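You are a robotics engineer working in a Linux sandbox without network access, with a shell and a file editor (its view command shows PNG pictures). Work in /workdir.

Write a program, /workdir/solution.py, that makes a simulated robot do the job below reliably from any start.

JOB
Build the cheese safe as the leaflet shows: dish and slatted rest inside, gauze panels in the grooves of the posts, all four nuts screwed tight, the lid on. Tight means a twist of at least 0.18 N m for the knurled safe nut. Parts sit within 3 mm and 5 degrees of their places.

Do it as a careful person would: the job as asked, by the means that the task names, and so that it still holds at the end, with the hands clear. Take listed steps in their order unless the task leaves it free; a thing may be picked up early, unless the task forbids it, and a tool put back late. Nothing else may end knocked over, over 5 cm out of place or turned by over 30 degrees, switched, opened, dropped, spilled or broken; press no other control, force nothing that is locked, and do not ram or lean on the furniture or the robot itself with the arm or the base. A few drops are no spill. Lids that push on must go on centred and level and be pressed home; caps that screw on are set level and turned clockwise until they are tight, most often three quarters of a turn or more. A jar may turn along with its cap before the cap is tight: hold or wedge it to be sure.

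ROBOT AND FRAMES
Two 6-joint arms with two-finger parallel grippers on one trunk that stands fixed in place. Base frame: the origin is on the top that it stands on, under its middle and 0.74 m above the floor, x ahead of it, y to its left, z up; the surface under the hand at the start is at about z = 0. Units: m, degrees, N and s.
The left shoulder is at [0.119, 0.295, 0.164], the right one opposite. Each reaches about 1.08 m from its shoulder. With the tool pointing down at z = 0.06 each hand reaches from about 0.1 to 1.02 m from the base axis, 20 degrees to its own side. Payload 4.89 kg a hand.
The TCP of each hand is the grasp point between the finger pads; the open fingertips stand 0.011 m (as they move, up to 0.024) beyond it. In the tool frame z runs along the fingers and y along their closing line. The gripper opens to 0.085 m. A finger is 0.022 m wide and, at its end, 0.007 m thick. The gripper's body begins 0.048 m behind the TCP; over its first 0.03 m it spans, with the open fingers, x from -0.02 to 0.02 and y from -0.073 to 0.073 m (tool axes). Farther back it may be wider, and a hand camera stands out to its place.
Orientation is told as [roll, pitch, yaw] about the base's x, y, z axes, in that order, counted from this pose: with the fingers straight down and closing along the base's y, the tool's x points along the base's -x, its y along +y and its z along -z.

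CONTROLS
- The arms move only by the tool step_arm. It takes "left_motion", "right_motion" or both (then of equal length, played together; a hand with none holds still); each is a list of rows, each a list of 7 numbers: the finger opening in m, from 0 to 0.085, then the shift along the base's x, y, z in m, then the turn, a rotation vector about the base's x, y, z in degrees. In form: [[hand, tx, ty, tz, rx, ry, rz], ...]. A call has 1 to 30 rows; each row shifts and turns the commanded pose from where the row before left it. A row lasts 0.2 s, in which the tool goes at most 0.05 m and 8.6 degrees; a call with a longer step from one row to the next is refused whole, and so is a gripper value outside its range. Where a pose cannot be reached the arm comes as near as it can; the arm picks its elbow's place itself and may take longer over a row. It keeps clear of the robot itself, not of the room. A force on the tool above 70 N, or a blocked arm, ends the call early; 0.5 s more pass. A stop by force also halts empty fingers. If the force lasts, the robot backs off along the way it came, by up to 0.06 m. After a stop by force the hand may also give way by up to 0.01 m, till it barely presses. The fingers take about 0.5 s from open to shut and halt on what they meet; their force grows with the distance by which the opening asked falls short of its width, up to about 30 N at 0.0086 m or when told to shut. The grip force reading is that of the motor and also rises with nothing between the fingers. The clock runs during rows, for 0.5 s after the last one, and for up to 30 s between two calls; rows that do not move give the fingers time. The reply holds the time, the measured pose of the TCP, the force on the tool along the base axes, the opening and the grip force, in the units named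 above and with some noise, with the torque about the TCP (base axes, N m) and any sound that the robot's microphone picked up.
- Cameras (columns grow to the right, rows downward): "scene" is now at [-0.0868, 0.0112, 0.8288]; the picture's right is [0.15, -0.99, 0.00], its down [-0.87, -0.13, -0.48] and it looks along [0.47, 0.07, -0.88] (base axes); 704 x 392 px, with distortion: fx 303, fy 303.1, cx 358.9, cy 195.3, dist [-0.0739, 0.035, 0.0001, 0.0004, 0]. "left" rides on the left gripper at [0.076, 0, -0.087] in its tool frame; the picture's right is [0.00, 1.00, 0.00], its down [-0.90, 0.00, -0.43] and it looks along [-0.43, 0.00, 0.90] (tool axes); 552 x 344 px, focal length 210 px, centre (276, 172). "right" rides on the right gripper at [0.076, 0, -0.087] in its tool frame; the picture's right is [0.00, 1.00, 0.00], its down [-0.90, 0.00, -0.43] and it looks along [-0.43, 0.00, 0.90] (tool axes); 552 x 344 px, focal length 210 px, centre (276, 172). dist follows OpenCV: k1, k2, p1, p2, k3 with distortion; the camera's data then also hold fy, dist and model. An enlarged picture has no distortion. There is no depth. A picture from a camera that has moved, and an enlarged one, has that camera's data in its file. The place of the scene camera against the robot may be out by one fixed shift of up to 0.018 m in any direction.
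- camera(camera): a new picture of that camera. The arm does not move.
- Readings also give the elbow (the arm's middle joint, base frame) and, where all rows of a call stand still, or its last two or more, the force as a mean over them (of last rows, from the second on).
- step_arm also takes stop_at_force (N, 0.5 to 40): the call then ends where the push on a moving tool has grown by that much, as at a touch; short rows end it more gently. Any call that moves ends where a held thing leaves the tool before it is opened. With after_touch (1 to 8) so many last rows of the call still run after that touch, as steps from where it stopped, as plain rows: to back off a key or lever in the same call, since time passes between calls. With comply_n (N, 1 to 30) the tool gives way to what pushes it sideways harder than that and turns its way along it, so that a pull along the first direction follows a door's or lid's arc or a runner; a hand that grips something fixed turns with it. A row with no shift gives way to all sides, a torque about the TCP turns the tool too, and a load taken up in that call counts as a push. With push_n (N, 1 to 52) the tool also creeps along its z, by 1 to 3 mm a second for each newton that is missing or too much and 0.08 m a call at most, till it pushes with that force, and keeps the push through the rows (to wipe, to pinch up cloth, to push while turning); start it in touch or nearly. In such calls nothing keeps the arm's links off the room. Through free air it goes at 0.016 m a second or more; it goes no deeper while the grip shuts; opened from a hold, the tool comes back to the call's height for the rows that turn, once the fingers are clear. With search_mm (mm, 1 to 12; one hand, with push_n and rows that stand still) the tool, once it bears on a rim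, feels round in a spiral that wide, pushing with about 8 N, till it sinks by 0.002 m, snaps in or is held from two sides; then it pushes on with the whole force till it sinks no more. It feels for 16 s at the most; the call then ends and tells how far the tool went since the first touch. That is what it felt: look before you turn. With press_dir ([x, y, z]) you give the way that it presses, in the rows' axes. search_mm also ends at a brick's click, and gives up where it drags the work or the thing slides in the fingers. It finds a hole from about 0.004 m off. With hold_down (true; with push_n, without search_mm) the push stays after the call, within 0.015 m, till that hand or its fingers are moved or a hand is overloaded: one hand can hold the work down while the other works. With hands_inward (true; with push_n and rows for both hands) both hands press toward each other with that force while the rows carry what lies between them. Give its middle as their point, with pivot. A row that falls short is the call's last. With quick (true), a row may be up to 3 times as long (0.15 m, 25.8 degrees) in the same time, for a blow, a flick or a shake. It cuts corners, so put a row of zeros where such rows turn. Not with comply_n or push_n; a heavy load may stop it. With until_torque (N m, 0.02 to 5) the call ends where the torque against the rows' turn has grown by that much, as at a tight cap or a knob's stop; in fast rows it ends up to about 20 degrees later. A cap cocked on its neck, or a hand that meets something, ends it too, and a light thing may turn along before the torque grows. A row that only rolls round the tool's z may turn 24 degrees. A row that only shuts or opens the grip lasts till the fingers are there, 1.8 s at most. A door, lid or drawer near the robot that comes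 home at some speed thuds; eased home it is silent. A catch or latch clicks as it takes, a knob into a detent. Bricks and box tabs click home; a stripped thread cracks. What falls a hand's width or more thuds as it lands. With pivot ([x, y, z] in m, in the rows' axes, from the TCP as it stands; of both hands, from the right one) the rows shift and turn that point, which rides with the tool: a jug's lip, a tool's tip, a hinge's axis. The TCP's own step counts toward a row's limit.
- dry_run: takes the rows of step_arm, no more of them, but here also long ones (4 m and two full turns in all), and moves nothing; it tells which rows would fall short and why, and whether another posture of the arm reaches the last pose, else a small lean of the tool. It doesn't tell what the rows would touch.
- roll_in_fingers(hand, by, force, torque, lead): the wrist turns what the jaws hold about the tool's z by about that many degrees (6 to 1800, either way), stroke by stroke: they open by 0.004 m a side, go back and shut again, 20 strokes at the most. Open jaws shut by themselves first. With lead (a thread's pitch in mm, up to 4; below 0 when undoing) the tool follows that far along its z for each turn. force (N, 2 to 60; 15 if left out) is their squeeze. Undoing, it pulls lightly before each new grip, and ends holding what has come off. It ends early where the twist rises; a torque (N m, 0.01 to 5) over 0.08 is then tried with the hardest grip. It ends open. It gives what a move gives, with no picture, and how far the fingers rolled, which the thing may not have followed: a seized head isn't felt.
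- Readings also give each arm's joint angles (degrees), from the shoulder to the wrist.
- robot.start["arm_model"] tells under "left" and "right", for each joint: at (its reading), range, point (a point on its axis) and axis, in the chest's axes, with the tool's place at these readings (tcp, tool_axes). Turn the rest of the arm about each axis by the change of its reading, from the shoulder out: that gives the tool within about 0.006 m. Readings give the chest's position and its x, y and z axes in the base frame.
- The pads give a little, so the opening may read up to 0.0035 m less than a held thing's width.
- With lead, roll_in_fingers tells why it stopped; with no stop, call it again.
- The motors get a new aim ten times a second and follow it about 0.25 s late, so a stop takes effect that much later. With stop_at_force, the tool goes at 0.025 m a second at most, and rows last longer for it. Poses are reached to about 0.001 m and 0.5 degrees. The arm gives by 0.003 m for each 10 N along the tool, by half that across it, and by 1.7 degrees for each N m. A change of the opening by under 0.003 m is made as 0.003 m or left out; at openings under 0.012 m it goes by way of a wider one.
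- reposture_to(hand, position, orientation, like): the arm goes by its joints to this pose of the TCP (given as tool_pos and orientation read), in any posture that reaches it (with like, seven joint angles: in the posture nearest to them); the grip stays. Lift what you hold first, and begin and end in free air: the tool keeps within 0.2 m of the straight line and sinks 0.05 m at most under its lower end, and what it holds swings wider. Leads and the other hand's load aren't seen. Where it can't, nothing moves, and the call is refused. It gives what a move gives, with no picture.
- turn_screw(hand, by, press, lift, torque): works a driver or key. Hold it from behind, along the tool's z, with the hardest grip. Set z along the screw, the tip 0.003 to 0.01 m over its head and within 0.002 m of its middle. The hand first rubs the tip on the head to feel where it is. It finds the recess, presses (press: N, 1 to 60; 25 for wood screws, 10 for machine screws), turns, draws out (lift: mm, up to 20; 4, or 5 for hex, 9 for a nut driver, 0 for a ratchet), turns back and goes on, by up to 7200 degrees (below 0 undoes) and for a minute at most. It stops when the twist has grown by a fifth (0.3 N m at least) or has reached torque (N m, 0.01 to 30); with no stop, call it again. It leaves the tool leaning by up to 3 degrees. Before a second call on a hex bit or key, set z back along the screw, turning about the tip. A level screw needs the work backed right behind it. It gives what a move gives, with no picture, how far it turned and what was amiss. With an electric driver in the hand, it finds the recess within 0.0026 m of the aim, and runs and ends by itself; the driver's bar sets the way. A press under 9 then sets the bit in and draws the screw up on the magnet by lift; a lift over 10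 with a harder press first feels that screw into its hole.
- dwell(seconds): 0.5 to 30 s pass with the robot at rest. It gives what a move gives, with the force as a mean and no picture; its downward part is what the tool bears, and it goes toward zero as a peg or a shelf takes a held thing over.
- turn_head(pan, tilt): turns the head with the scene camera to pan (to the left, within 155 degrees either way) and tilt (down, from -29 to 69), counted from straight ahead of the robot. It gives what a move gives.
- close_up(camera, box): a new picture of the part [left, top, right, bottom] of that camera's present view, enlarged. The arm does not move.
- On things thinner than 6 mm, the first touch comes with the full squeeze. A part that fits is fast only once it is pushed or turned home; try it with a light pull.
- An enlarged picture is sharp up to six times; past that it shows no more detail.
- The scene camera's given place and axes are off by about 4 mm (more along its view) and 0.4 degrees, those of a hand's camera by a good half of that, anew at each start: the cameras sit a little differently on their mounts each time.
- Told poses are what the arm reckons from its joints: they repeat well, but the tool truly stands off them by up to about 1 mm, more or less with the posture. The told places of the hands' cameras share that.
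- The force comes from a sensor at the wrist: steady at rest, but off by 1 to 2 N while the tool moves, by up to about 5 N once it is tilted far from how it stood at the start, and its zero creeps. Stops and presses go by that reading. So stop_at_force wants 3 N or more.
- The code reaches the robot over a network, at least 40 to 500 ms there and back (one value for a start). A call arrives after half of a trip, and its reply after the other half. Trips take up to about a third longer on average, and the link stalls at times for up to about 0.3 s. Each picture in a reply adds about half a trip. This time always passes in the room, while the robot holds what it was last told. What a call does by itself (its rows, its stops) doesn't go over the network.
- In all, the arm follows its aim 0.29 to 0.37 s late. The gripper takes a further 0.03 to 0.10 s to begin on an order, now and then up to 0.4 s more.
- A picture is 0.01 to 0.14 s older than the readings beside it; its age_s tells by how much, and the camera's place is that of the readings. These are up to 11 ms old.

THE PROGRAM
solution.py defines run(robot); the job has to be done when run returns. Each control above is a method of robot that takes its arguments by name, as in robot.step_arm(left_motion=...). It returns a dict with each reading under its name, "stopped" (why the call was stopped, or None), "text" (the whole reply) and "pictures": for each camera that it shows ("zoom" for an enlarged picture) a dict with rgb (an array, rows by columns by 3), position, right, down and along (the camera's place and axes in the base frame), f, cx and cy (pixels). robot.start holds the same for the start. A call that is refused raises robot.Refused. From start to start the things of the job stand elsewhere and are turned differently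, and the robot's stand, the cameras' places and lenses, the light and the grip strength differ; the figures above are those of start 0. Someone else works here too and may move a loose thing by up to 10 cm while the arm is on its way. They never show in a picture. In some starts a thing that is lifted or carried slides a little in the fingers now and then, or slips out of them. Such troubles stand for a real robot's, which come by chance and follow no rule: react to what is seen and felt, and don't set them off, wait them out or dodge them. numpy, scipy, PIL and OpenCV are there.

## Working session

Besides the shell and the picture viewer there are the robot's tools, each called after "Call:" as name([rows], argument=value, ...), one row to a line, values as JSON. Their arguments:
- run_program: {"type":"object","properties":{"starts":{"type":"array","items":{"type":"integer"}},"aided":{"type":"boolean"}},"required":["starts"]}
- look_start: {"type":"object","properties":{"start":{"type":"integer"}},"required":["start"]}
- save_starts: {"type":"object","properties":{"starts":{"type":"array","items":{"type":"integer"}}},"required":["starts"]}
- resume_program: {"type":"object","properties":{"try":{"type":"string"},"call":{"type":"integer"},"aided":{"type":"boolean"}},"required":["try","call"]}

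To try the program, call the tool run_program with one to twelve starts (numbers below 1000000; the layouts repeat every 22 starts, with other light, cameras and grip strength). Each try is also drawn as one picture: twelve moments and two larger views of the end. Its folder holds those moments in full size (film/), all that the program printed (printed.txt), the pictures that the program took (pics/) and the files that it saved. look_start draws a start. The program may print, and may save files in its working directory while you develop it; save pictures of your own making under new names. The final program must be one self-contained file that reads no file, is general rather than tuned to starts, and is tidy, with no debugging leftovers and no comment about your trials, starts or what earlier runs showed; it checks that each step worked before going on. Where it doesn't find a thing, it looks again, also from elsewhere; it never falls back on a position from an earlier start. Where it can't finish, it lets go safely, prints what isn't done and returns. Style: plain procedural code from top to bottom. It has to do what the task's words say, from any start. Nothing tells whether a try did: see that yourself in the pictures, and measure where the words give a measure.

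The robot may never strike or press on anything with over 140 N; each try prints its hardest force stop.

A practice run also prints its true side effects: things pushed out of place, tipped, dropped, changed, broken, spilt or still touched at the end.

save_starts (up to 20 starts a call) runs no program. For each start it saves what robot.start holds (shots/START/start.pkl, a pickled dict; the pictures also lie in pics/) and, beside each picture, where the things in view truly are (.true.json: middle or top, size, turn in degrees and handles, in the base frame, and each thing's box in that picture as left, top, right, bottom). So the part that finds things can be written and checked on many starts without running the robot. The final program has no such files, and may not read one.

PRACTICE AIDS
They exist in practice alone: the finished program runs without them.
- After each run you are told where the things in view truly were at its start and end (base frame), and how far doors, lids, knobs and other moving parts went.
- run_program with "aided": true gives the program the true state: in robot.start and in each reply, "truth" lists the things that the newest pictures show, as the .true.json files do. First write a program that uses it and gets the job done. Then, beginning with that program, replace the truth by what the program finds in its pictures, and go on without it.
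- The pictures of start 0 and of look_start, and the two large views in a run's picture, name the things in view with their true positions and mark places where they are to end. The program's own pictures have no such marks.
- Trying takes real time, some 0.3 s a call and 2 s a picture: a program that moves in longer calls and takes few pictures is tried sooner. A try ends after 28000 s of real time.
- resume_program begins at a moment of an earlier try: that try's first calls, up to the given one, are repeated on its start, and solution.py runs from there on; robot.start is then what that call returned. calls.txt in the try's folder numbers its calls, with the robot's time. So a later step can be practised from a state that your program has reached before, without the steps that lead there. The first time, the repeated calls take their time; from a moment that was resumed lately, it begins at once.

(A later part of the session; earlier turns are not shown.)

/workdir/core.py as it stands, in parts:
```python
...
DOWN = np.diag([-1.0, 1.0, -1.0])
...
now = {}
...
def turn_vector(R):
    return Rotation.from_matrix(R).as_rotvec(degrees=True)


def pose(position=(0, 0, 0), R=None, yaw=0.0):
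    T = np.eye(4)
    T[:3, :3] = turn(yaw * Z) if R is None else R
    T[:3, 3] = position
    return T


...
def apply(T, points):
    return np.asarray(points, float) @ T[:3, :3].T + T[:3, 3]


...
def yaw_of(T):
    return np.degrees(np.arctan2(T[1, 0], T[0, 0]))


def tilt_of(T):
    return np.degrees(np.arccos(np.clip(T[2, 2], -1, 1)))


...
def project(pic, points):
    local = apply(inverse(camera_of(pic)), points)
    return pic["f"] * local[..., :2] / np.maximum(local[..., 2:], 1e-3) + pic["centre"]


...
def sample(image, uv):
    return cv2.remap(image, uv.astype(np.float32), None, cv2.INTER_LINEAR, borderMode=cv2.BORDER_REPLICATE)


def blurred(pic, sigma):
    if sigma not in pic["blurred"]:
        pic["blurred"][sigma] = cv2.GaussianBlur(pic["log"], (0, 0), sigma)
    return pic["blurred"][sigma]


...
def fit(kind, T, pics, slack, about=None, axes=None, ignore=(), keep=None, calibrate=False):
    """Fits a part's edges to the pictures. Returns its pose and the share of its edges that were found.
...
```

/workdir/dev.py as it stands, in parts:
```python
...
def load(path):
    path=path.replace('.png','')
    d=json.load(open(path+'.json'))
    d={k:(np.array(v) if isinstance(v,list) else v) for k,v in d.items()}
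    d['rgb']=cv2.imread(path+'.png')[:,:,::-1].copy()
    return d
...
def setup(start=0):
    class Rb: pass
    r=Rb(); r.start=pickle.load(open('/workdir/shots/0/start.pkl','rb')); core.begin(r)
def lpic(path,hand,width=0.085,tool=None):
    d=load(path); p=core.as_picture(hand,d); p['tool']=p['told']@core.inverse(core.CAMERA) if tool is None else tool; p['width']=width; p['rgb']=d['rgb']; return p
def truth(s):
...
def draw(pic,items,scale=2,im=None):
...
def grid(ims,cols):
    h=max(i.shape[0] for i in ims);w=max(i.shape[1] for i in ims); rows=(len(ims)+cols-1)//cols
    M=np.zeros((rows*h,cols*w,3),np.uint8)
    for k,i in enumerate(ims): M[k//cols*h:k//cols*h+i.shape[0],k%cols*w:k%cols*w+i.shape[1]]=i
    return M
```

```bash
cd /workdir && cat dev.py mont.py t1.py; ls exp runs; cat exp/fine.py
```

```text
import json,cv2,numpy as np,glob,os
def load(path):
    path=path.replace('.png','')
    d=json.load(open(path+'.json'))
    d={k:(np.array(v) if isinstance(v,list) else v) for k,v in d.items()}
    d['rgb']=cv2.imread(path+'.png')[:,:,::-1].copy()
    return d
def back(pic,uv,z):
    uv=np.atleast_2d(np.array(uv,float))
    r=pic['along']+((uv[:,:1]-pic['cx'])*pic['right']+(uv[:,1:]-pic['cy'])*pic['down'])/pic['f']
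    return pic['position']+r*((z-pic['position'][2])/r[:,2:])
def proj(pic,P):
    d=np.asarray(P,float)-pic['position']; z=d@pic['along']
    return np.stack([pic['cx']+pic['f']*(d@pic['right'])/z, pic['cy']+pic['f']*(d@pic['down'])/z],-1)
def rect(pic,c,ex,ey,w,h,res,grid=None):
    """picture on the plane through c spanned by ex (right), ey (down); w,h,res,grid in mm"""
    X,Y=np.meshgrid(np.arange(-w/2,w/2,res),np.arange(-h/2,h/2,res))
    P=np.array(c)+X[...,None]*1e-3*np.array(ex)+Y[...,None]*1e-3*np.array(ey)
    uv=proj(pic,P).astype(np.float32)-0.5
    im=cv2.remap(pic['rgb'][:,:,::-1],uv[...,0],uv[...,1],cv2.INTER_CUBIC)
    if grid:
        H,W=im.shape[:2]
        for k in range(-int(w/2/grid),int(w/2/grid)+1):
            x=int(round((k*grid+w/2)/res)); 
            for y in range(-int(h/2/grid),int(h/2/grid)+1): cv2.circle(im,(x,int(round((y*grid+h/2)/res))),1,(255,255,0) if (k%5 or y%5) else (0,0,255),-1)
    return im
import core,pickle
def setup(start=0):
    class Rb: pass
    r=Rb(); r.start=pickle.load(open('/workdir/shots/0/start.pkl','rb')); core.begin(r)
def lpic(path,hand,width=0.085,tool=None):
    d=load(path); p=core.as_picture(hand,d); p['tool']=p['told']@core.inverse(core.CAMERA) if tool is None else tool; p['width']=width; p['rgb']=d['rgb']; return p
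def truth(s):
    T={}
    for ss in (s%22,s%22+22):
      for c in ('scene','left','right'):
        try: L=json.load(open(f'/workdir/shots/{ss}/pics/000_{c}.true.json'))['things']
        except: continue
        for t in L:
            if t['centre'] not in [u['centre'] for u in T.get(t['name'],[])]: T.setdefault(t['name'],[]).append(t)
    return T
def draw(pic,items,scale=2,im=None):
    if im is None:
        im=np.clip(np.exp(pic['log'])-8,0,255).astype(np.uint8)[:,:,::-1]
        im=cv2.resize(im,None,fx=scale,fy=scale,interpolation=cv2.INTER_CUBIC)
    for k,(kind,T) in enumerate(items):
        P,_=core.edges_in_view(kind,T,pic,core.solids_of([]))
        for u in (core.project(pic,P)+0.5)*scale-0.5: 
            x,y=int(round(u[0])),int(round(u[1])); im[y,x]=[(255,255,0),(255,0,255),(0,255,0),(0,0,255)][k%4]
            if scale>=2: im[y,x+1]=im[y,x]
    return im
def grid(ims,cols):
    h=max(i.shape[0] for i in ims);w=max(i.shape[1] for i in ims); rows=(len(ims)+cols-1)//cols
    M=np.zeros((rows*h,cols*w,3),np.uint8)
    for k,i in enumerate(ims): M[k//cols*h:k//cols*h+i.shape[0],k%cols*w:k%cols*w+i.shape[1]]=i
    return M
import sys,cv2,numpy as np
def mont(files,out,cols=2,scale=1.0,labels=True):
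    ims=[cv2.imread(f) for f in files]
    h=max(i.shape[0] for i in ims);w=max(i.shape[1] for i in ims)
    rows=(len(ims)+cols-1)//cols
    M=np.zeros((rows*h,cols*w,3),np.uint8)
    for k,i in enumerate(ims):
        if labels: cv2.putText(i,files[k][-28:],(3,12),0,0.4,(0,255,255),1)
        M[k//cols*h:k//cols*h+i.shape[0],k%cols*w:k%cols*w+i.shape[1]]=i
    if scale!=1: M=cv2.resize(M,None,fx=scale,fy=scale,interpolation=cv2.INTER_AREA if scale<1 else cv2.INTER_CUBIC)
    cv2.imwrite(out,M)
if __name__=='__main__':
    mont(sys.argv[4:],sys.argv[1],int(sys.argv[2]),float(sys.argv[3]))
from dev import *
from core import *
import time
for s in (2,4,6,8,11,14,15,17,19,21):
    setup(); tr=truth(s)
    p=lpic(sorted(glob.glob(f'runs/007_start{s}/pics/*_right.png'))[1],'right')
    out=[]
    for kind,name,col,rest,area in (('base','cheese safe base','brown',np.eye(4),(0.1,0.5,-0.25,0.3)),('frame','safe top frame','brown',pose((0,0,.018)),(0.2,0.55,-0.5,0)),('lid','cheese safe lid','green',pose((0,0,.008)),(0.1,0.5,-0.5,0))):
        t=time.time(); c=search(kind,p,area,col,rest); t1=time.time()
        r=[fit(kind,T,[p],(.003,.003,.001,.05,.05,2)) for T in c]; t2=time.time()
        k=int(np.argmax([x[1] for x in r])); T=r[k][0]; g=tr[name][0]
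        out.append(f"{kind} k{k} e={((T[:2,3]-g['centre'][:2])*1e3).round(1)} {wrap(yaw_of(T)-g['yaw'],180):.1f} sh={np.round([x[1] for x in r],2)}")
    print(s,' | '.join(out),f'{t1-t:.1f} {t2-t1:.1f}')
exp:
fine.py
survey0.py

runs:
002_start1
004_start0
005_start0
006_start0
007_start11
007_start14
007_start15
007_start17
007_start19
007_start2
007_start21
007_start4
007_start6
007_start8
008_start0
def run(robot):
    begin(robot)
    f=open('log.txt','w')
    T=tool('left'); send('left',line(T,pose((0.45,0.2,0.28),pointing(0))))
    def rd(): return np.r_[np.array(now['reply']['left_tool_pos'])*1e3,now['reply']['left_orientation']]
    for ax,st,n in ((0,0.0002,14),(0,-0.0002,8),(1,0.0002,12),(2,0.0002,10),(3,0.1,12),(5,0.1,12)):
        r0=rd(); out=[]
        for k in range(n):
            row=[0.085,0,0,0,0,0,0]; row[1+ax]=st
            take_in(robot.step_arm(left_motion=[row,[0.085,0,0,0,0,0,0]]))
            out.append(tuple(float(x) for x in (rd()-r0).round(1)))
        print(ax,st,file=f)
        for k,o in enumerate(out):
            if k==0 or o!=out[k-1]: print('   ',k+1,o,file=f)
    for k in range(6):
        take_in(robot.step_arm(left_motion=[[0.085,0,0,0.01,0,0,0],[0.085,0,0,-0.01,0,0,0],[0.085,0,0,0,0,0,0],[0.085,0,0,0,0,0,0]]))
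        print('updown',rd(),file=f)
    for k in range(8):
        take_in(robot.step_arm(left_motion=[[0.085,0,0,-0.003,0,0,0],[0.085,0,0,0,0,0,0]]))
        print('down',rd(),file=f)
    f.close()
```

```bash
cd /workdir && ls runs/005_start0/pics | grep png | tr '\n' ' '; echo; ls runs/004_start0/pics | grep png | tr '\n' ' '; cat exp/survey0.py; cat shots/0/pics/000_scene.true.json | python3 -c "
import json,sys
d=json.load(sys.stdin)
print(d.keys())
for t in d['things']: print(t)
"
```

```text
000_left.png 000_right.png 000_scene.png 004_right.png 005_zoom.png 006_zoom.png 008_zoom.png 009_zoom.png 010_zoom.png 011_zoom.png 015_right.png 016_zoom.png 021_right.png 022_zoom.png 023_zoom.png 028_right.png 029_zoom.png 033_right.png 034_zoom.png 035_zoom.png 040_right.png 041_zoom.png 045_left.png 046_zoom.png 047_zoom.png 052_left.png 053_zoom.png 054_zoom.png 059_left.png 060_zoom.png 064_left.png 065_zoom.png 070_left.png 071_zoom.png 072_zoom.png 
000_left.png 000_right.png 000_scene.png 002_right.png 003_zoom.png 004_zoom.png 005_zoom.png 006_zoom.png 007_zoom.png 008_zoom.png 011_zoom.png 012_zoom.png 014_right.png 017_right.png 019_left.png 021_left.png def cam_pose(target, dist, yaw, lean, v=-0.25):
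    R=pointing(yaw,lean); ray=unit(np.array([-0.43,0,0.903])+v*np.array([-0.903,0,-0.43]))
    return pose(np.array(target)-R@(np.array([0.076,0,-0.087])+dist*ray),R)
def run(robot):
    import time; t0=time.time()
    begin(robot)
    for h in HANDS:
        T=tool(h); send(h,line(T,raised(T,0.40-T[2,3])),still=0)
    travel('right',pose((0.33,-0.08,0.40),pointing(0,15)))
    for k in range(3):
        print(now['reply']['right_tool_pos'],now['reply']['right_orientation']); take_in(robot.dwell(seconds=0.5))
    robot.camera(camera='right')
    for d in (0.0003,0.0003,-0.0003,-0.0005):
        G=shifted(tool('right'),(d,d,d)); send('right',[G]); print(d,(tool('right')-G)[:3,3].round(4),turn_vector(tool('right')[:3,:3]@G[:3,:3].T).round(2))
    travel('right',pose((0.36,-0.28,0.33),pointing(0,12)))
    robot.camera(camera='right')
    robot.close_up(camera='right',box=[138,20,414,192])
    T=tool('left'); p=posture('left',T); print('pan',p['pan'],p['roll'],now['reply']['left_joint angles'],p['elbow'],now['reply']['left_elbow'])
    p=posture('right',tool('right'));print('pan',p['pan'],p['roll'],now['reply']['right_joint angles'])
    print('real',time.time()-t0)
dict_keys(['time_s', 'things'])
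{'name': 'cheese safe base', 'centre': [0.189, 0.101, 0.08], 'size': [0.23, 0.164, 0.159], 'yaw': -86.0, 'tilt': 0, 'foot_top_z': [0.0, 0.159], 'box': [292, 194, 384, 277]}
{'name': 'grooved safe post', 'centre': [0.225, 0.352, 0.066], 'size': [0.024, 0.024, 0.116], 'yaw': 90.0, 'tilt': 0, 'foot_top_z': [0.008, 0.124], 'box': [242, 196, 258, 206]}
{'name': 'grooved safe post', 'centre': [0.225, 0.286, 0.066], 'size': [0.024, 0.024, 0.116], 'yaw': 90.0, 'tilt': 0, 'foot_top_z': [0.008, 0.124], 'box': [265, 200, 284, 225]}
{'name': 'long gauze panel', 'centre': [0.375, 0.385, 0.063], 'size': [0.175, 0.006, 0.109], 'yaw': -90.0, 'tilt': 0, 'foot_top_z': [0.008, 0.117], 'box': [225, 150, 290, 179]}
{'name': 'long gauze panel', 'centre': [0.44, 0.385, 0.063], 'size': [0.175, 0.006, 0.109], 'yaw': -90.0, 'tilt': 0, 'foot_top_z': [0.008, 0.117], 'box': [232, 132, 296, 162]}
{'name': 'short gauze panel', 'centre': [0.305, 0.454, 0.063], 'size': [0.109, 0.006, 0.109], 'yaw': -90.0, 'tilt': 0, 'foot_top_z': [0.008, 0.117], 'box': [217, 169, 252, 194]}
{'name': 'short gauze panel', 'centre': [0.305, 0.316, 0.063], 'size': [0.109, 0.006, 0.109], 'yaw': -90.0, 'tilt': 0, 'foot_top_z': [0.008, 0.117], 'box': [250, 174, 295, 200]}
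{'name': 'little vinegar dish', 'centre': [0.581, 0.27, 0.015], 'size': [0.042, 0.042, 0.019], 'yaw': -147.0, 'tilt': 17, 'foot_top_z': [-0.003, 0.032], 'box': [306, 122, 320, 134]}
{'name': 'slatted cheese rest', 'centre': [0.567, 0.452, 0.03], 'size': [0.156, 0.09, 0.044], 'yaw': -89.0, 'tilt': 0, 'foot_top_z': [0.008, 0.052], 'box': [232, 106, 285, 138]}
{'name': 'safe top frame', 'centre': [0.386, -0.285, 0.024], 'size': [0.226, 0.16, 0.012], 'yaw': -90.0, 'tilt': 0, 'foot_top_z': [0.018, 0.03], 'box': [441, 170, 521, 229]}
{'name': 'cheese safe lid', 'centre': [0.242, -0.233, 0.03], 'size': [0.162, 0.102, 0.044], 'yaw': -90.0, 'tilt': 0, 'foot_top_z': [0.008, 0.052], 'box': [432, 220, 492, 264]}
{'name': 'knurled safe nut', 'centre': [0.149, -0.229, 0.009], 'size': [0.027, 0.027, 0.017], 'yaw': 124.0, 'tilt': 0, 'foot_top_z': [0.0, 0.017], 'box': [455, 269, 466, 280]}
{'name': 'knurled safe nut', 'centre': [0.205, -0.401, 0.017], 'size': [0.027, 0.027, 0.017], 'yaw': 96.0, 'tilt': 0, 'foot_top_z': [0.008, 0.025], 'box': [518, 258, 529, 269]}
{'name': 'knurled safe nut', 'centre': [0.271, -0.347, 0.017], 'size': [0.027, 0.027, 0.017], 'yaw': -90.0, 'tilt': 0, 'foot_top_z': [0.008, 0.025], 'box': [497, 232, 508, 242]}
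{'name': 'knurled safe nut', 'centre': [0.271, -0.399, 0.017], 'size': [0.027, 0.027, 0.017], 'yaw': -90.0, 'tilt': 0, 'foot_top_z': [0.008, 0.025], 'box': [515, 235, 526, 245]}
{'name': 'safe shelf board', 'centre': [0.568, 0.41, 0.004], 'size': [0.26, 0.11, 0.008], 'yaw': -89.0, 'tilt': 0, 'foot_top_z': [0.0, 0.008], 'box': [235, 113, 313, 146]}
```

View /workdir/start0/pics/000_scene.png

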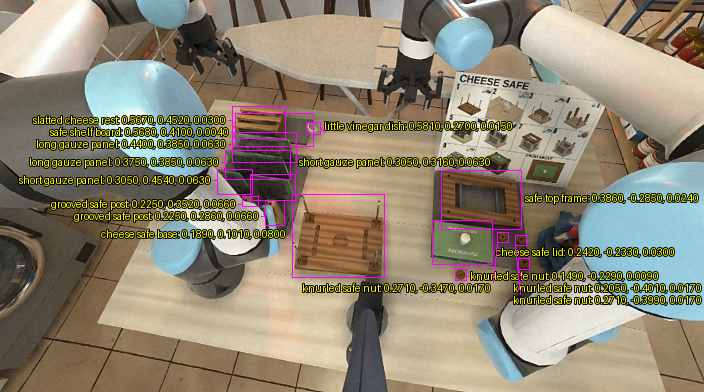

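```bash
cd /workdir && P=runs/005_start0/pics; python3 mont.py v/a.png 3 1.0 $P/028_right.png $P/029_zoom.png $P/033_right.png $P/034_zoom.png $P/035_zoom.png $P/040_right.png $P/041_zoom.png $P/045_left.png $P/046_zoom.png; python3 mont.py v/b.png 3 1.0 $P/047_zoom.png $P/052_left.png $P/053_zoom.png $P/054_zoom.png $P/060_zoom.png $P/065_zoom.png $P/070_left.png $P/071_zoom.png $P/072_zoom.png; P=runs/004_start0/pics; python3 mont.py v/c.png 3 1.0 $P/003_zoom.png $P/004_zoom.png $P/005_zoom.png $P/006_zoom.png $P/007_zoom.png $P/008_zoom.png $P/011_zoom.png $P/012_zoom.png $P/014_right.png
```

```text
(no output)
```

View /workdir/v/a.png

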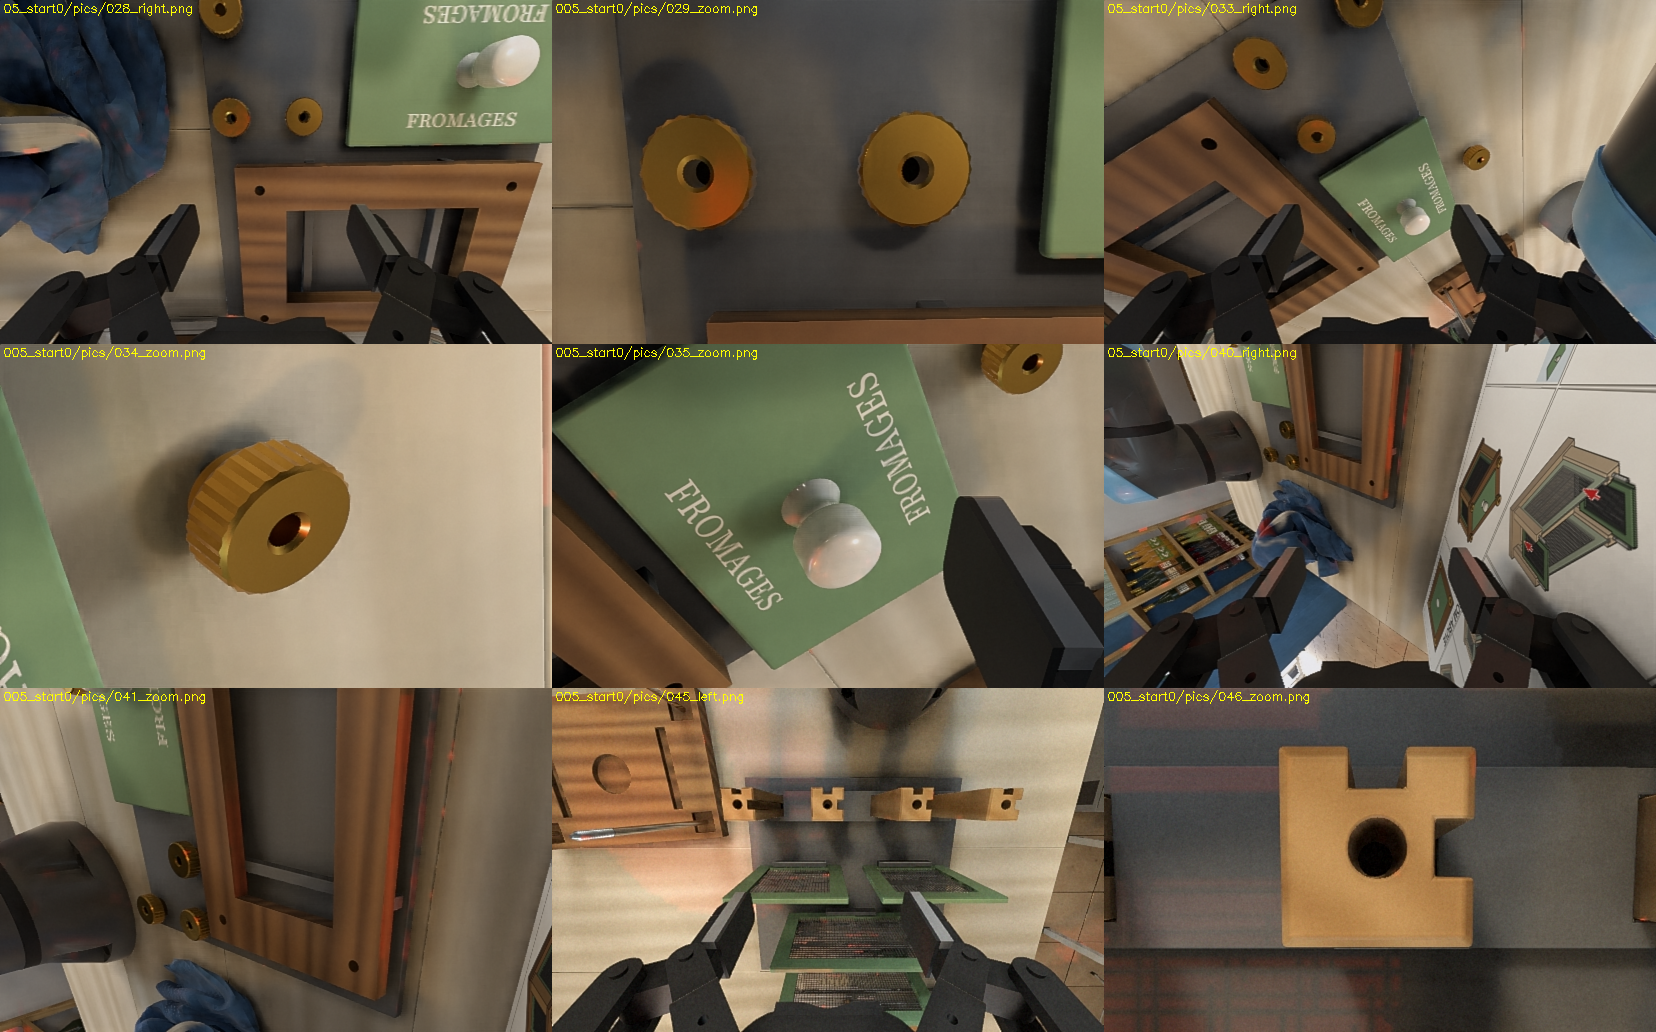

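View /workdir/v/b.png

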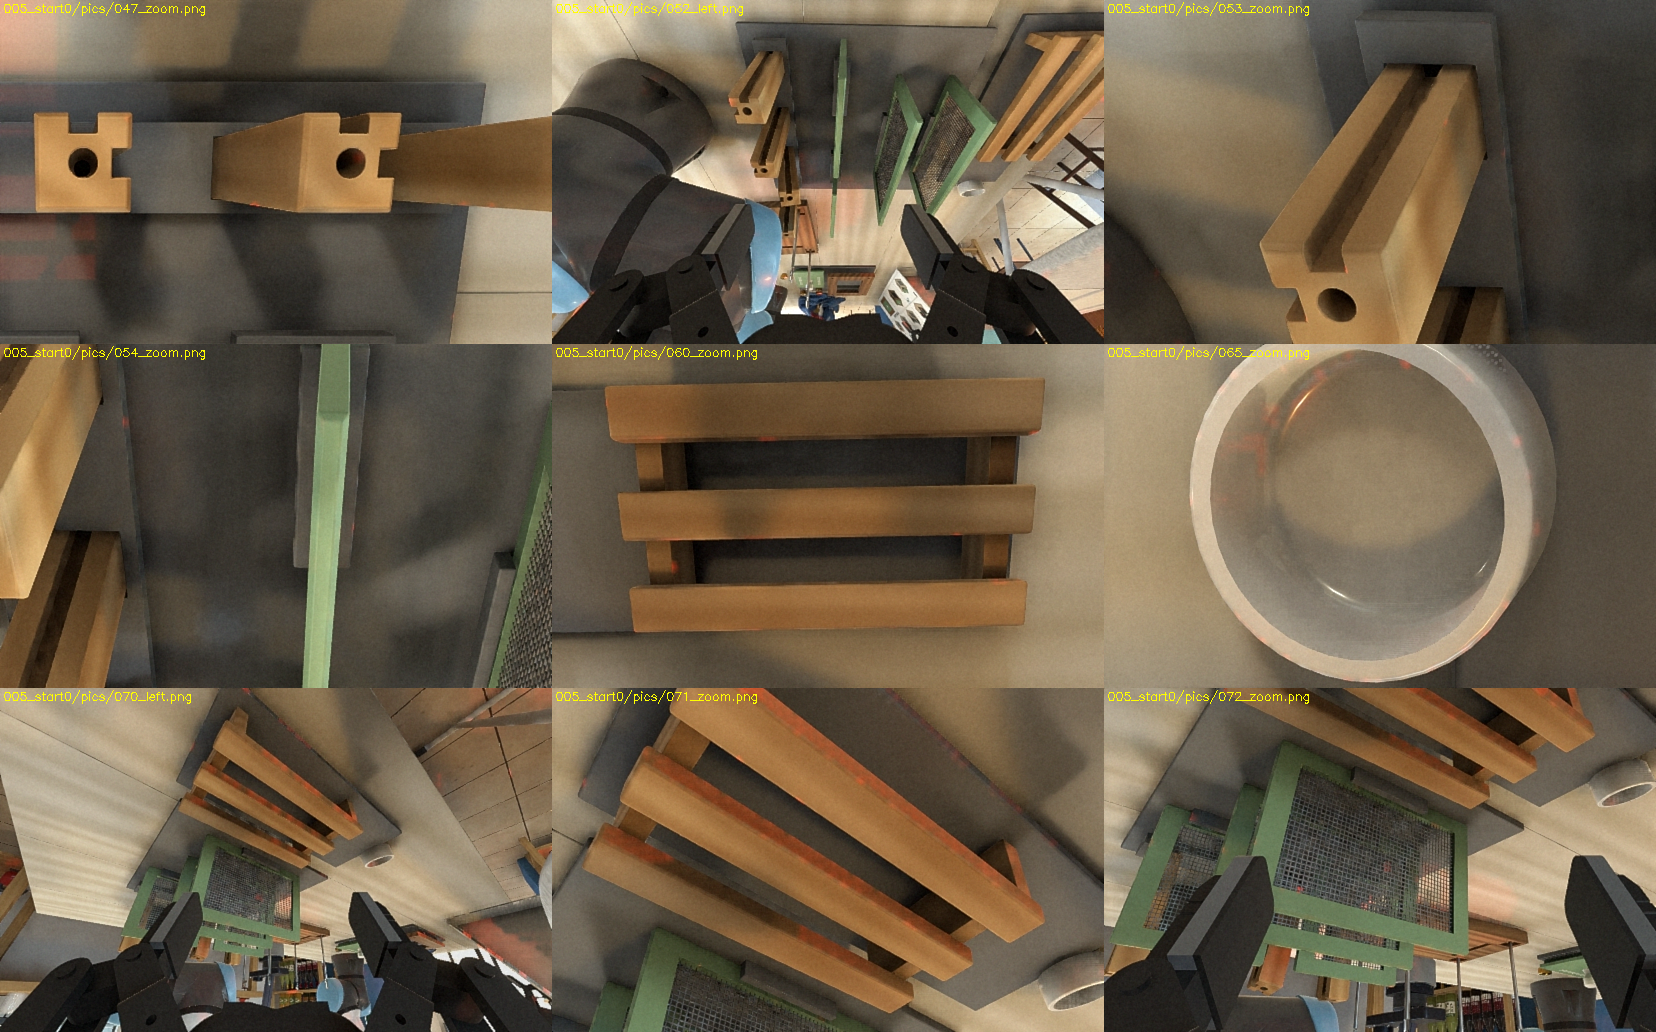

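View /workdir/v/c.png

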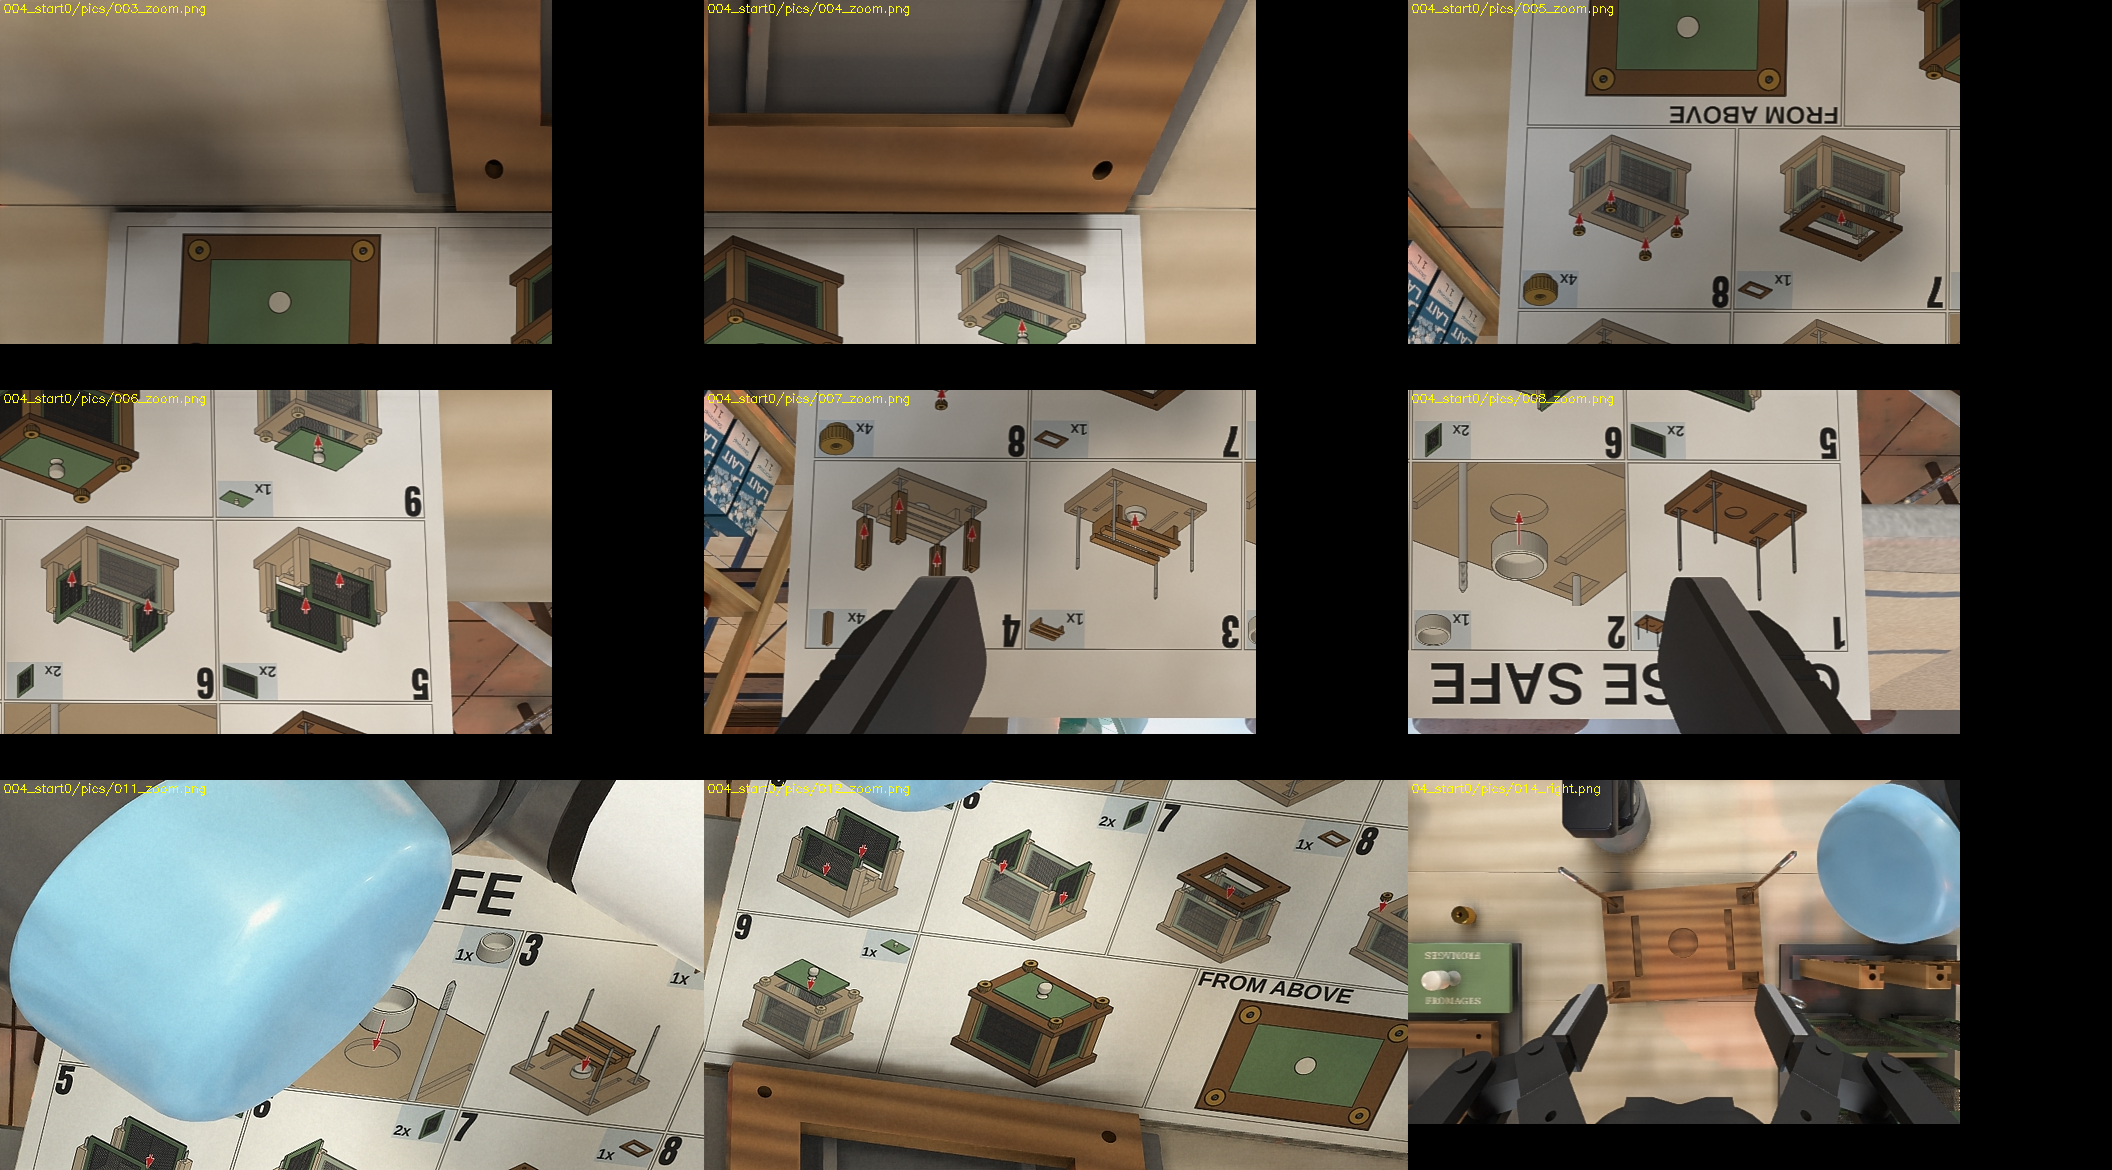

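```bash
cd /workdir && cat > t2.py <<'E'
from dev import *
from core import *
setup(); tr=truth(0)
P='runs/005_start0/pics/'
R=lambda n:lpic(glob.glob(P+'%03d_*.png'%n)[0],'right'); L=lambda n:lpic(glob.glob(P+'%03d_*.png'%n)[0],'left')
pics=[R(n) for n in (4,5,6,8,9,10,11,15,16,21,22,23)]
for p in pics: print(p['f'].__round__(), p['tool'][:3,3].round(3), turn_vector(p['tool'][:3,:3]@DOWN).round())
T=pose((.189,.101,0),yaw=-86)
T,s=fit('base',T,[pics[0],pics[7],pics[9]],(.003,.003,.0005,.1,.1,1),calibrate=True); print(T[:3,3].round(4),yaw_of(T),s,now['mount']['right'][:3,3].round(4),turn_vector(now['mount']['right'][:3,:3]).round(2))
T,s=fit('base',T,pics,(.001,.001,.0005,.1,.1,.3),calibrate=True); print(T[:3,3].round(4),yaw_of(T),s,now['mount']['right'][:3,3].round(4),turn_vector(now['mount']['right'][:3,:3]).round(2))
cv2.imwrite('v/a.png',grid([draw(p,[('base',T)],1) for p in pics],3))
pickle.dump(now['mount'],open('v/mount0.pkl','wb'))
E
python3 t2.py
```

```text
210 [0.249 0.105 0.216] [-0. 12.  4.]
528 [0.249 0.105 0.216] [-0. 12.  4.]
1262 [0.249 0.105 0.216] [-0. 12.  4.]
1262 [0.249 0.105 0.216] [-0. 12.  4.]
1262 [0.249 0.105 0.216] [-0. 12.  4.]
1262 [0.249 0.105 0.216] [-0. 12.  4.]
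1262 [0.249 0.105 0.216] [-0. 12.  4.]
210 [0.186 0.16  0.216] [-10.   9.  92.]
420 [0.186 0.16  0.216] [-10.   9.  92.]
210 [0.257 0.    0.218] [ 24. -23.  87.]
841 [0.257 0.    0.218] [ 24. -23.  87.]
1048 [0.257 0.    0.218] [ 24. -23.  87.]
[0.19   0.101  0.0002] -85.82325339976511 0.7700154592022835 [0.0011 0.0001 0.0024] [-0.12  0.26 -0.2 ]
[0.19   0.101  0.0003] -85.75591066151105 0.8113409606886839 [0.001  0.0001 0.0025] [-0.12  0.32 -0.27]
```

View /workdir/v/a.png

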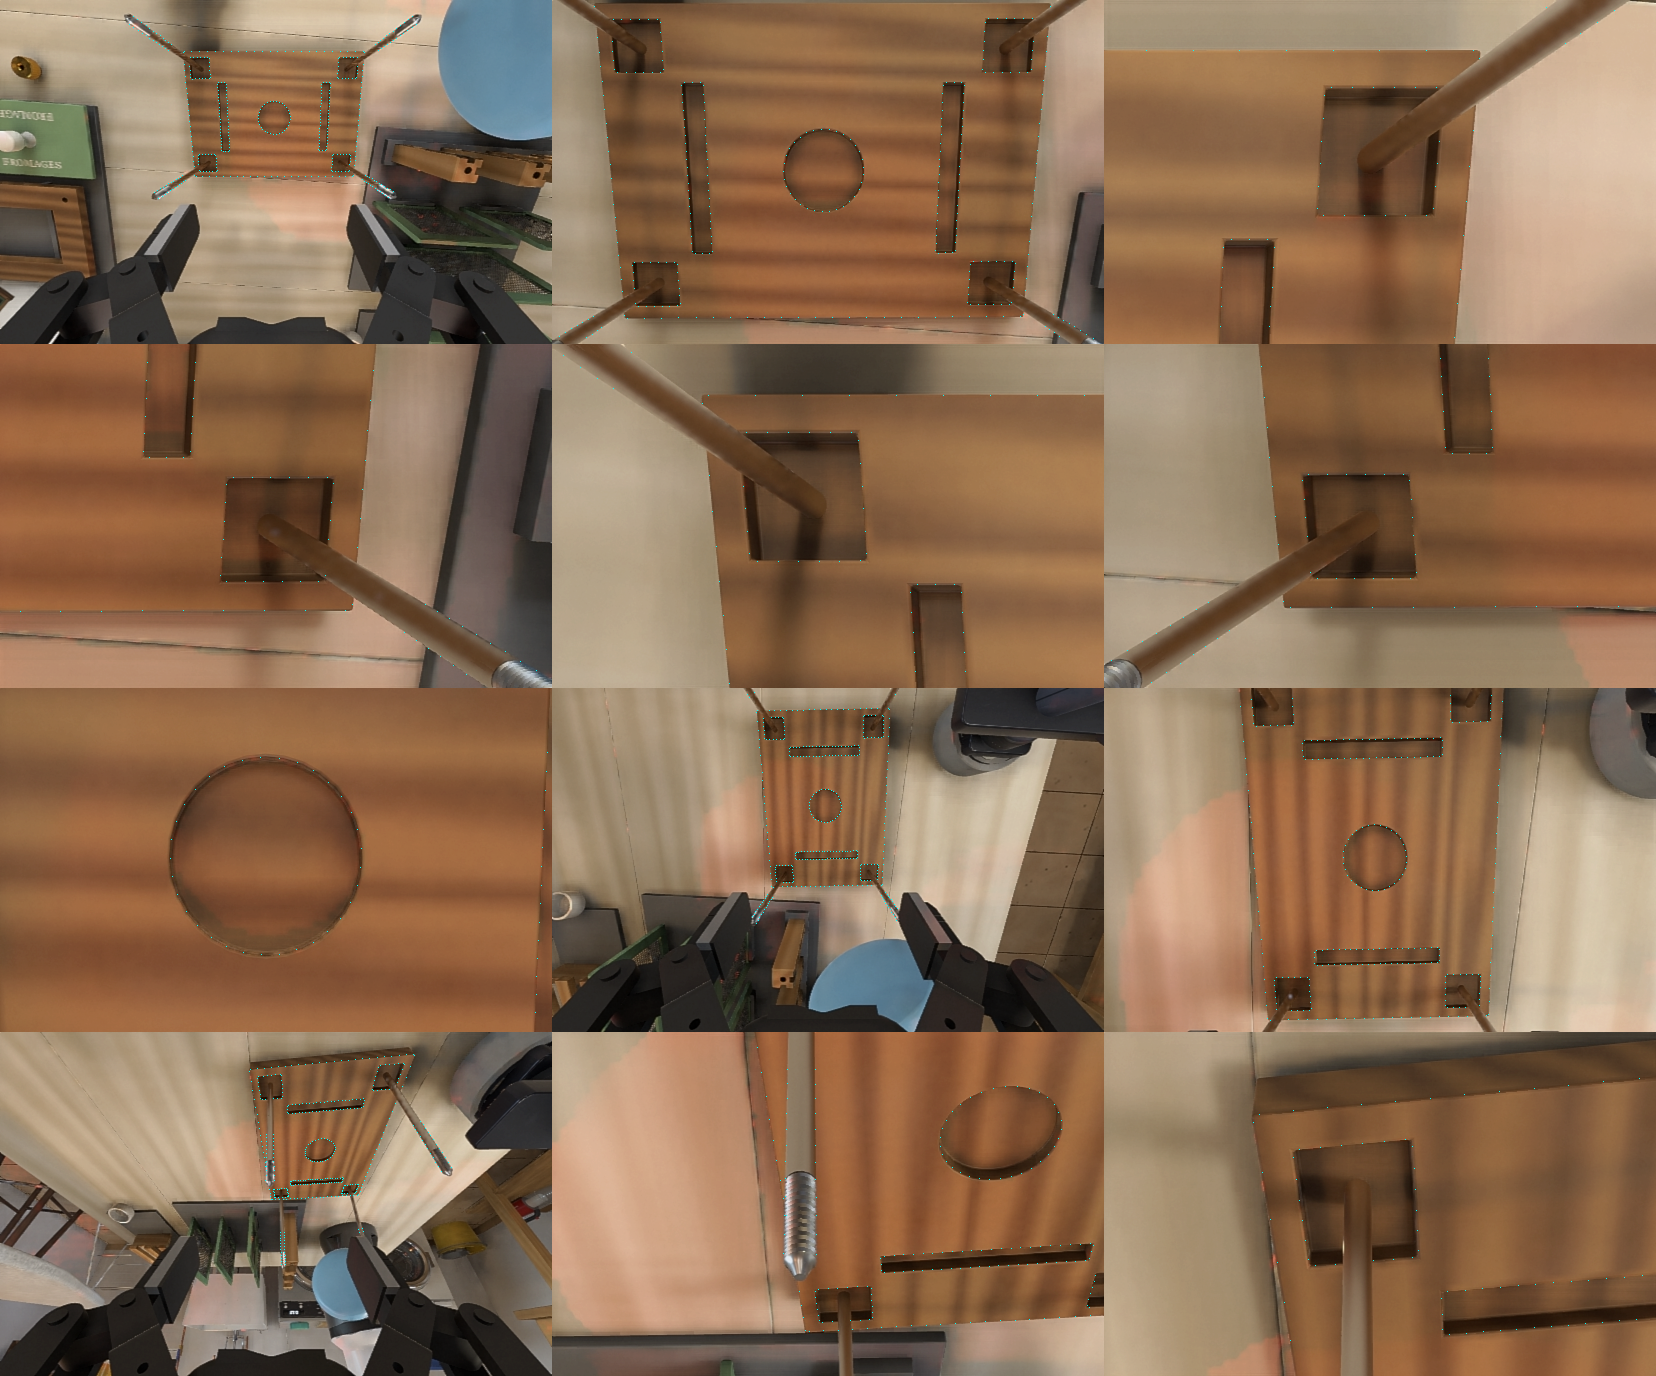

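```bash
cd /workdir && cat >> dev.py <<'E'
def rect2(pic,T,c,ex,ey,w,h,res,grid=10):
    """rectified view on a plane given in the part's frame (mm), with a grid"""
    X,Y=np.meshgrid(np.arange(-w/2,w/2,res),np.arange(-h/2,h/2,res))
    P=core.apply(T,np.array(c)*1e-3+X[...,None]*1e-3*np.array(ex)+Y[...,None]*1e-3*np.array(ey))
    uv=core.project(pic,P).astype(np.float32)
    im=cv2.remap(np.ascontiguousarray(pic['rgb'][:,:,::-1]),uv[...,0],uv[...,1],cv2.INTER_CUBIC)
    for k in range(-int(w/2/grid),int(w/2/grid)+1):
        for y in range(-int(h/2/grid),int(h/2/grid)+1): cv2.circle(im,(int(round((k*grid+w/2)/res)),int(round((y*grid+h/2)/res))),1,(255,255,0) if (k%5 or y%5) else (0,0,255),-1)
    return im
def prof(pic,T,a,b,along=(0,0,0),n=3):
    """edge positions (mm along a->b) in the part's frame"""
    a,b=np.array(a)*1e-3,np.array(b)*1e-3; L=np.linalg.norm(b-a); t=np.arange(0,L,0.0001)
    c=0
    for k in np.linspace(-1,1,9):
        P=core.apply(T,a+t[:,None]*(b-a)/L+k*np.array(along)*1e-3); c=c+core.sample(core.blurred(pic,0.8),core.project(pic,P)[None])[0]/9
    g=np.linalg.norm(np.gradient(c,axis=0),axis=1)*10
    i=[k for k in range(3,len(g)-3) if g[k]==g[max(0,k-5):k+6].max()]
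    i=sorted(sorted(i,key=lambda k:-g[k])[:n]); ax=np.argmax(np.abs(b-a))
    return [(round(float((a+t[k]*(b-a)/L)[ax]*1e3),1),round(float(g[k]),2)) for k in i]
E
cat > t3.py <<'E'
from dev import *
from core import *
setup(); tr=truth(0); now['mount']=pickle.load(open('v/mount0.pkl','rb'))
P='runs/005_start0/pics/'
R=lambda n:lpic(glob.glob(P+'%03d_*.png'%n)[0],'right'); L=lambda n:lpic(glob.glob(P+'%03d_*.png'%n)[0],'left')
def sh(n,T,s): print(n,T[:3,3].round(4),round(yaw_of(T),2),round(tilt_of(T),2),round(s,2))
F,s=fit('frame',pose((.386,-.285,.018),yaw=-90),[R(28),R(33),R(40),R(41)],(.002,.002,.001,.1,.1,1)); sh('frame',F,s)
Ld,s=fit('lid',pose((.242,-.233,.008),yaw=-90),[R(28),R(33),R(35),R(4),R(29)],(.002,.002,.003,.1,.1,1)); sh('lid',Ld,s)
N,s=fit('nut',pose((.149,-.229,.0)),[R(34),R(35),R(4)],(.002,.002,.001,.1,.1,.1)); sh('nut',N,s)
N2,s=fit('nut',pose((.271,-.347,.008)),[R(29),R(41),R(33)],(.002,.002,.001,.1,.1,.1)); sh('nut',N2,s)
items=[('frame',F),('lid',Ld),('nut',N),('nut',N2)]
cv2.imwrite('v/a.png',grid([draw(R(n),items,2) for n in (28,29,34,35,41,33)],2))
print('frame x',prof(R(41),F,(60,0,12),(125,0,12),(0,10,0),4),prof(R(28),F,(60,-30,12),(125,-30,12),(0,5,0),4),prof(R(28),F,(-60,-30,12),(-125,-30,12),(0,5,0),4))
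print('frame y',prof(R(41),F,(30,30,12),(30,90,12),(10,0,0),4),prof(R(41),F,(30,-30,12),(30,-90,12),(10,0,0),4))
print('hole',prof(R(41),F,(85,62,12),(105,62,12),(0,0,0),2),prof(R(41),F,(95,52,12),(95,72,12),(0,0,0),2))
E
python3 t3.py
```

```text
frame [ 0.3867 -0.2851  0.0179] -89.93 0.07 0.83
lid [ 0.2429 -0.233   0.0101] -89.98 0.01 0.8
nut [ 1.498e-01 -2.293e-01 -2.000e-04] 0.0 0.0 0.67
nut [ 0.2718 -0.3472  0.0082] 0.0 0.01 0.64
frame x [(69.8, 0.14), (74.9, 0.61), (113.1, 0.17), (119.2, 0.42)] [(60.6, 0.84), (62.6, 0.24), (75.0, 0.26), (113.1, 0.36)] [(-60.4, 0.2), (-62.5, 1.22), (-74.3, 0.64), (-112.2, 0.44)]
frame y [(44.9, 0.14), (79.9, 0.2), (84.6, 0.15), (87.0, 0.98)] [(-30.7, 0.51), (-45.1, 0.45), (-80.0, 0.17), (-83.8, 0.11)]
hole [(91.3, 1.58), (98.7, 1.4)] [(58.4, 1.38), (65.3, 1.18)]
```

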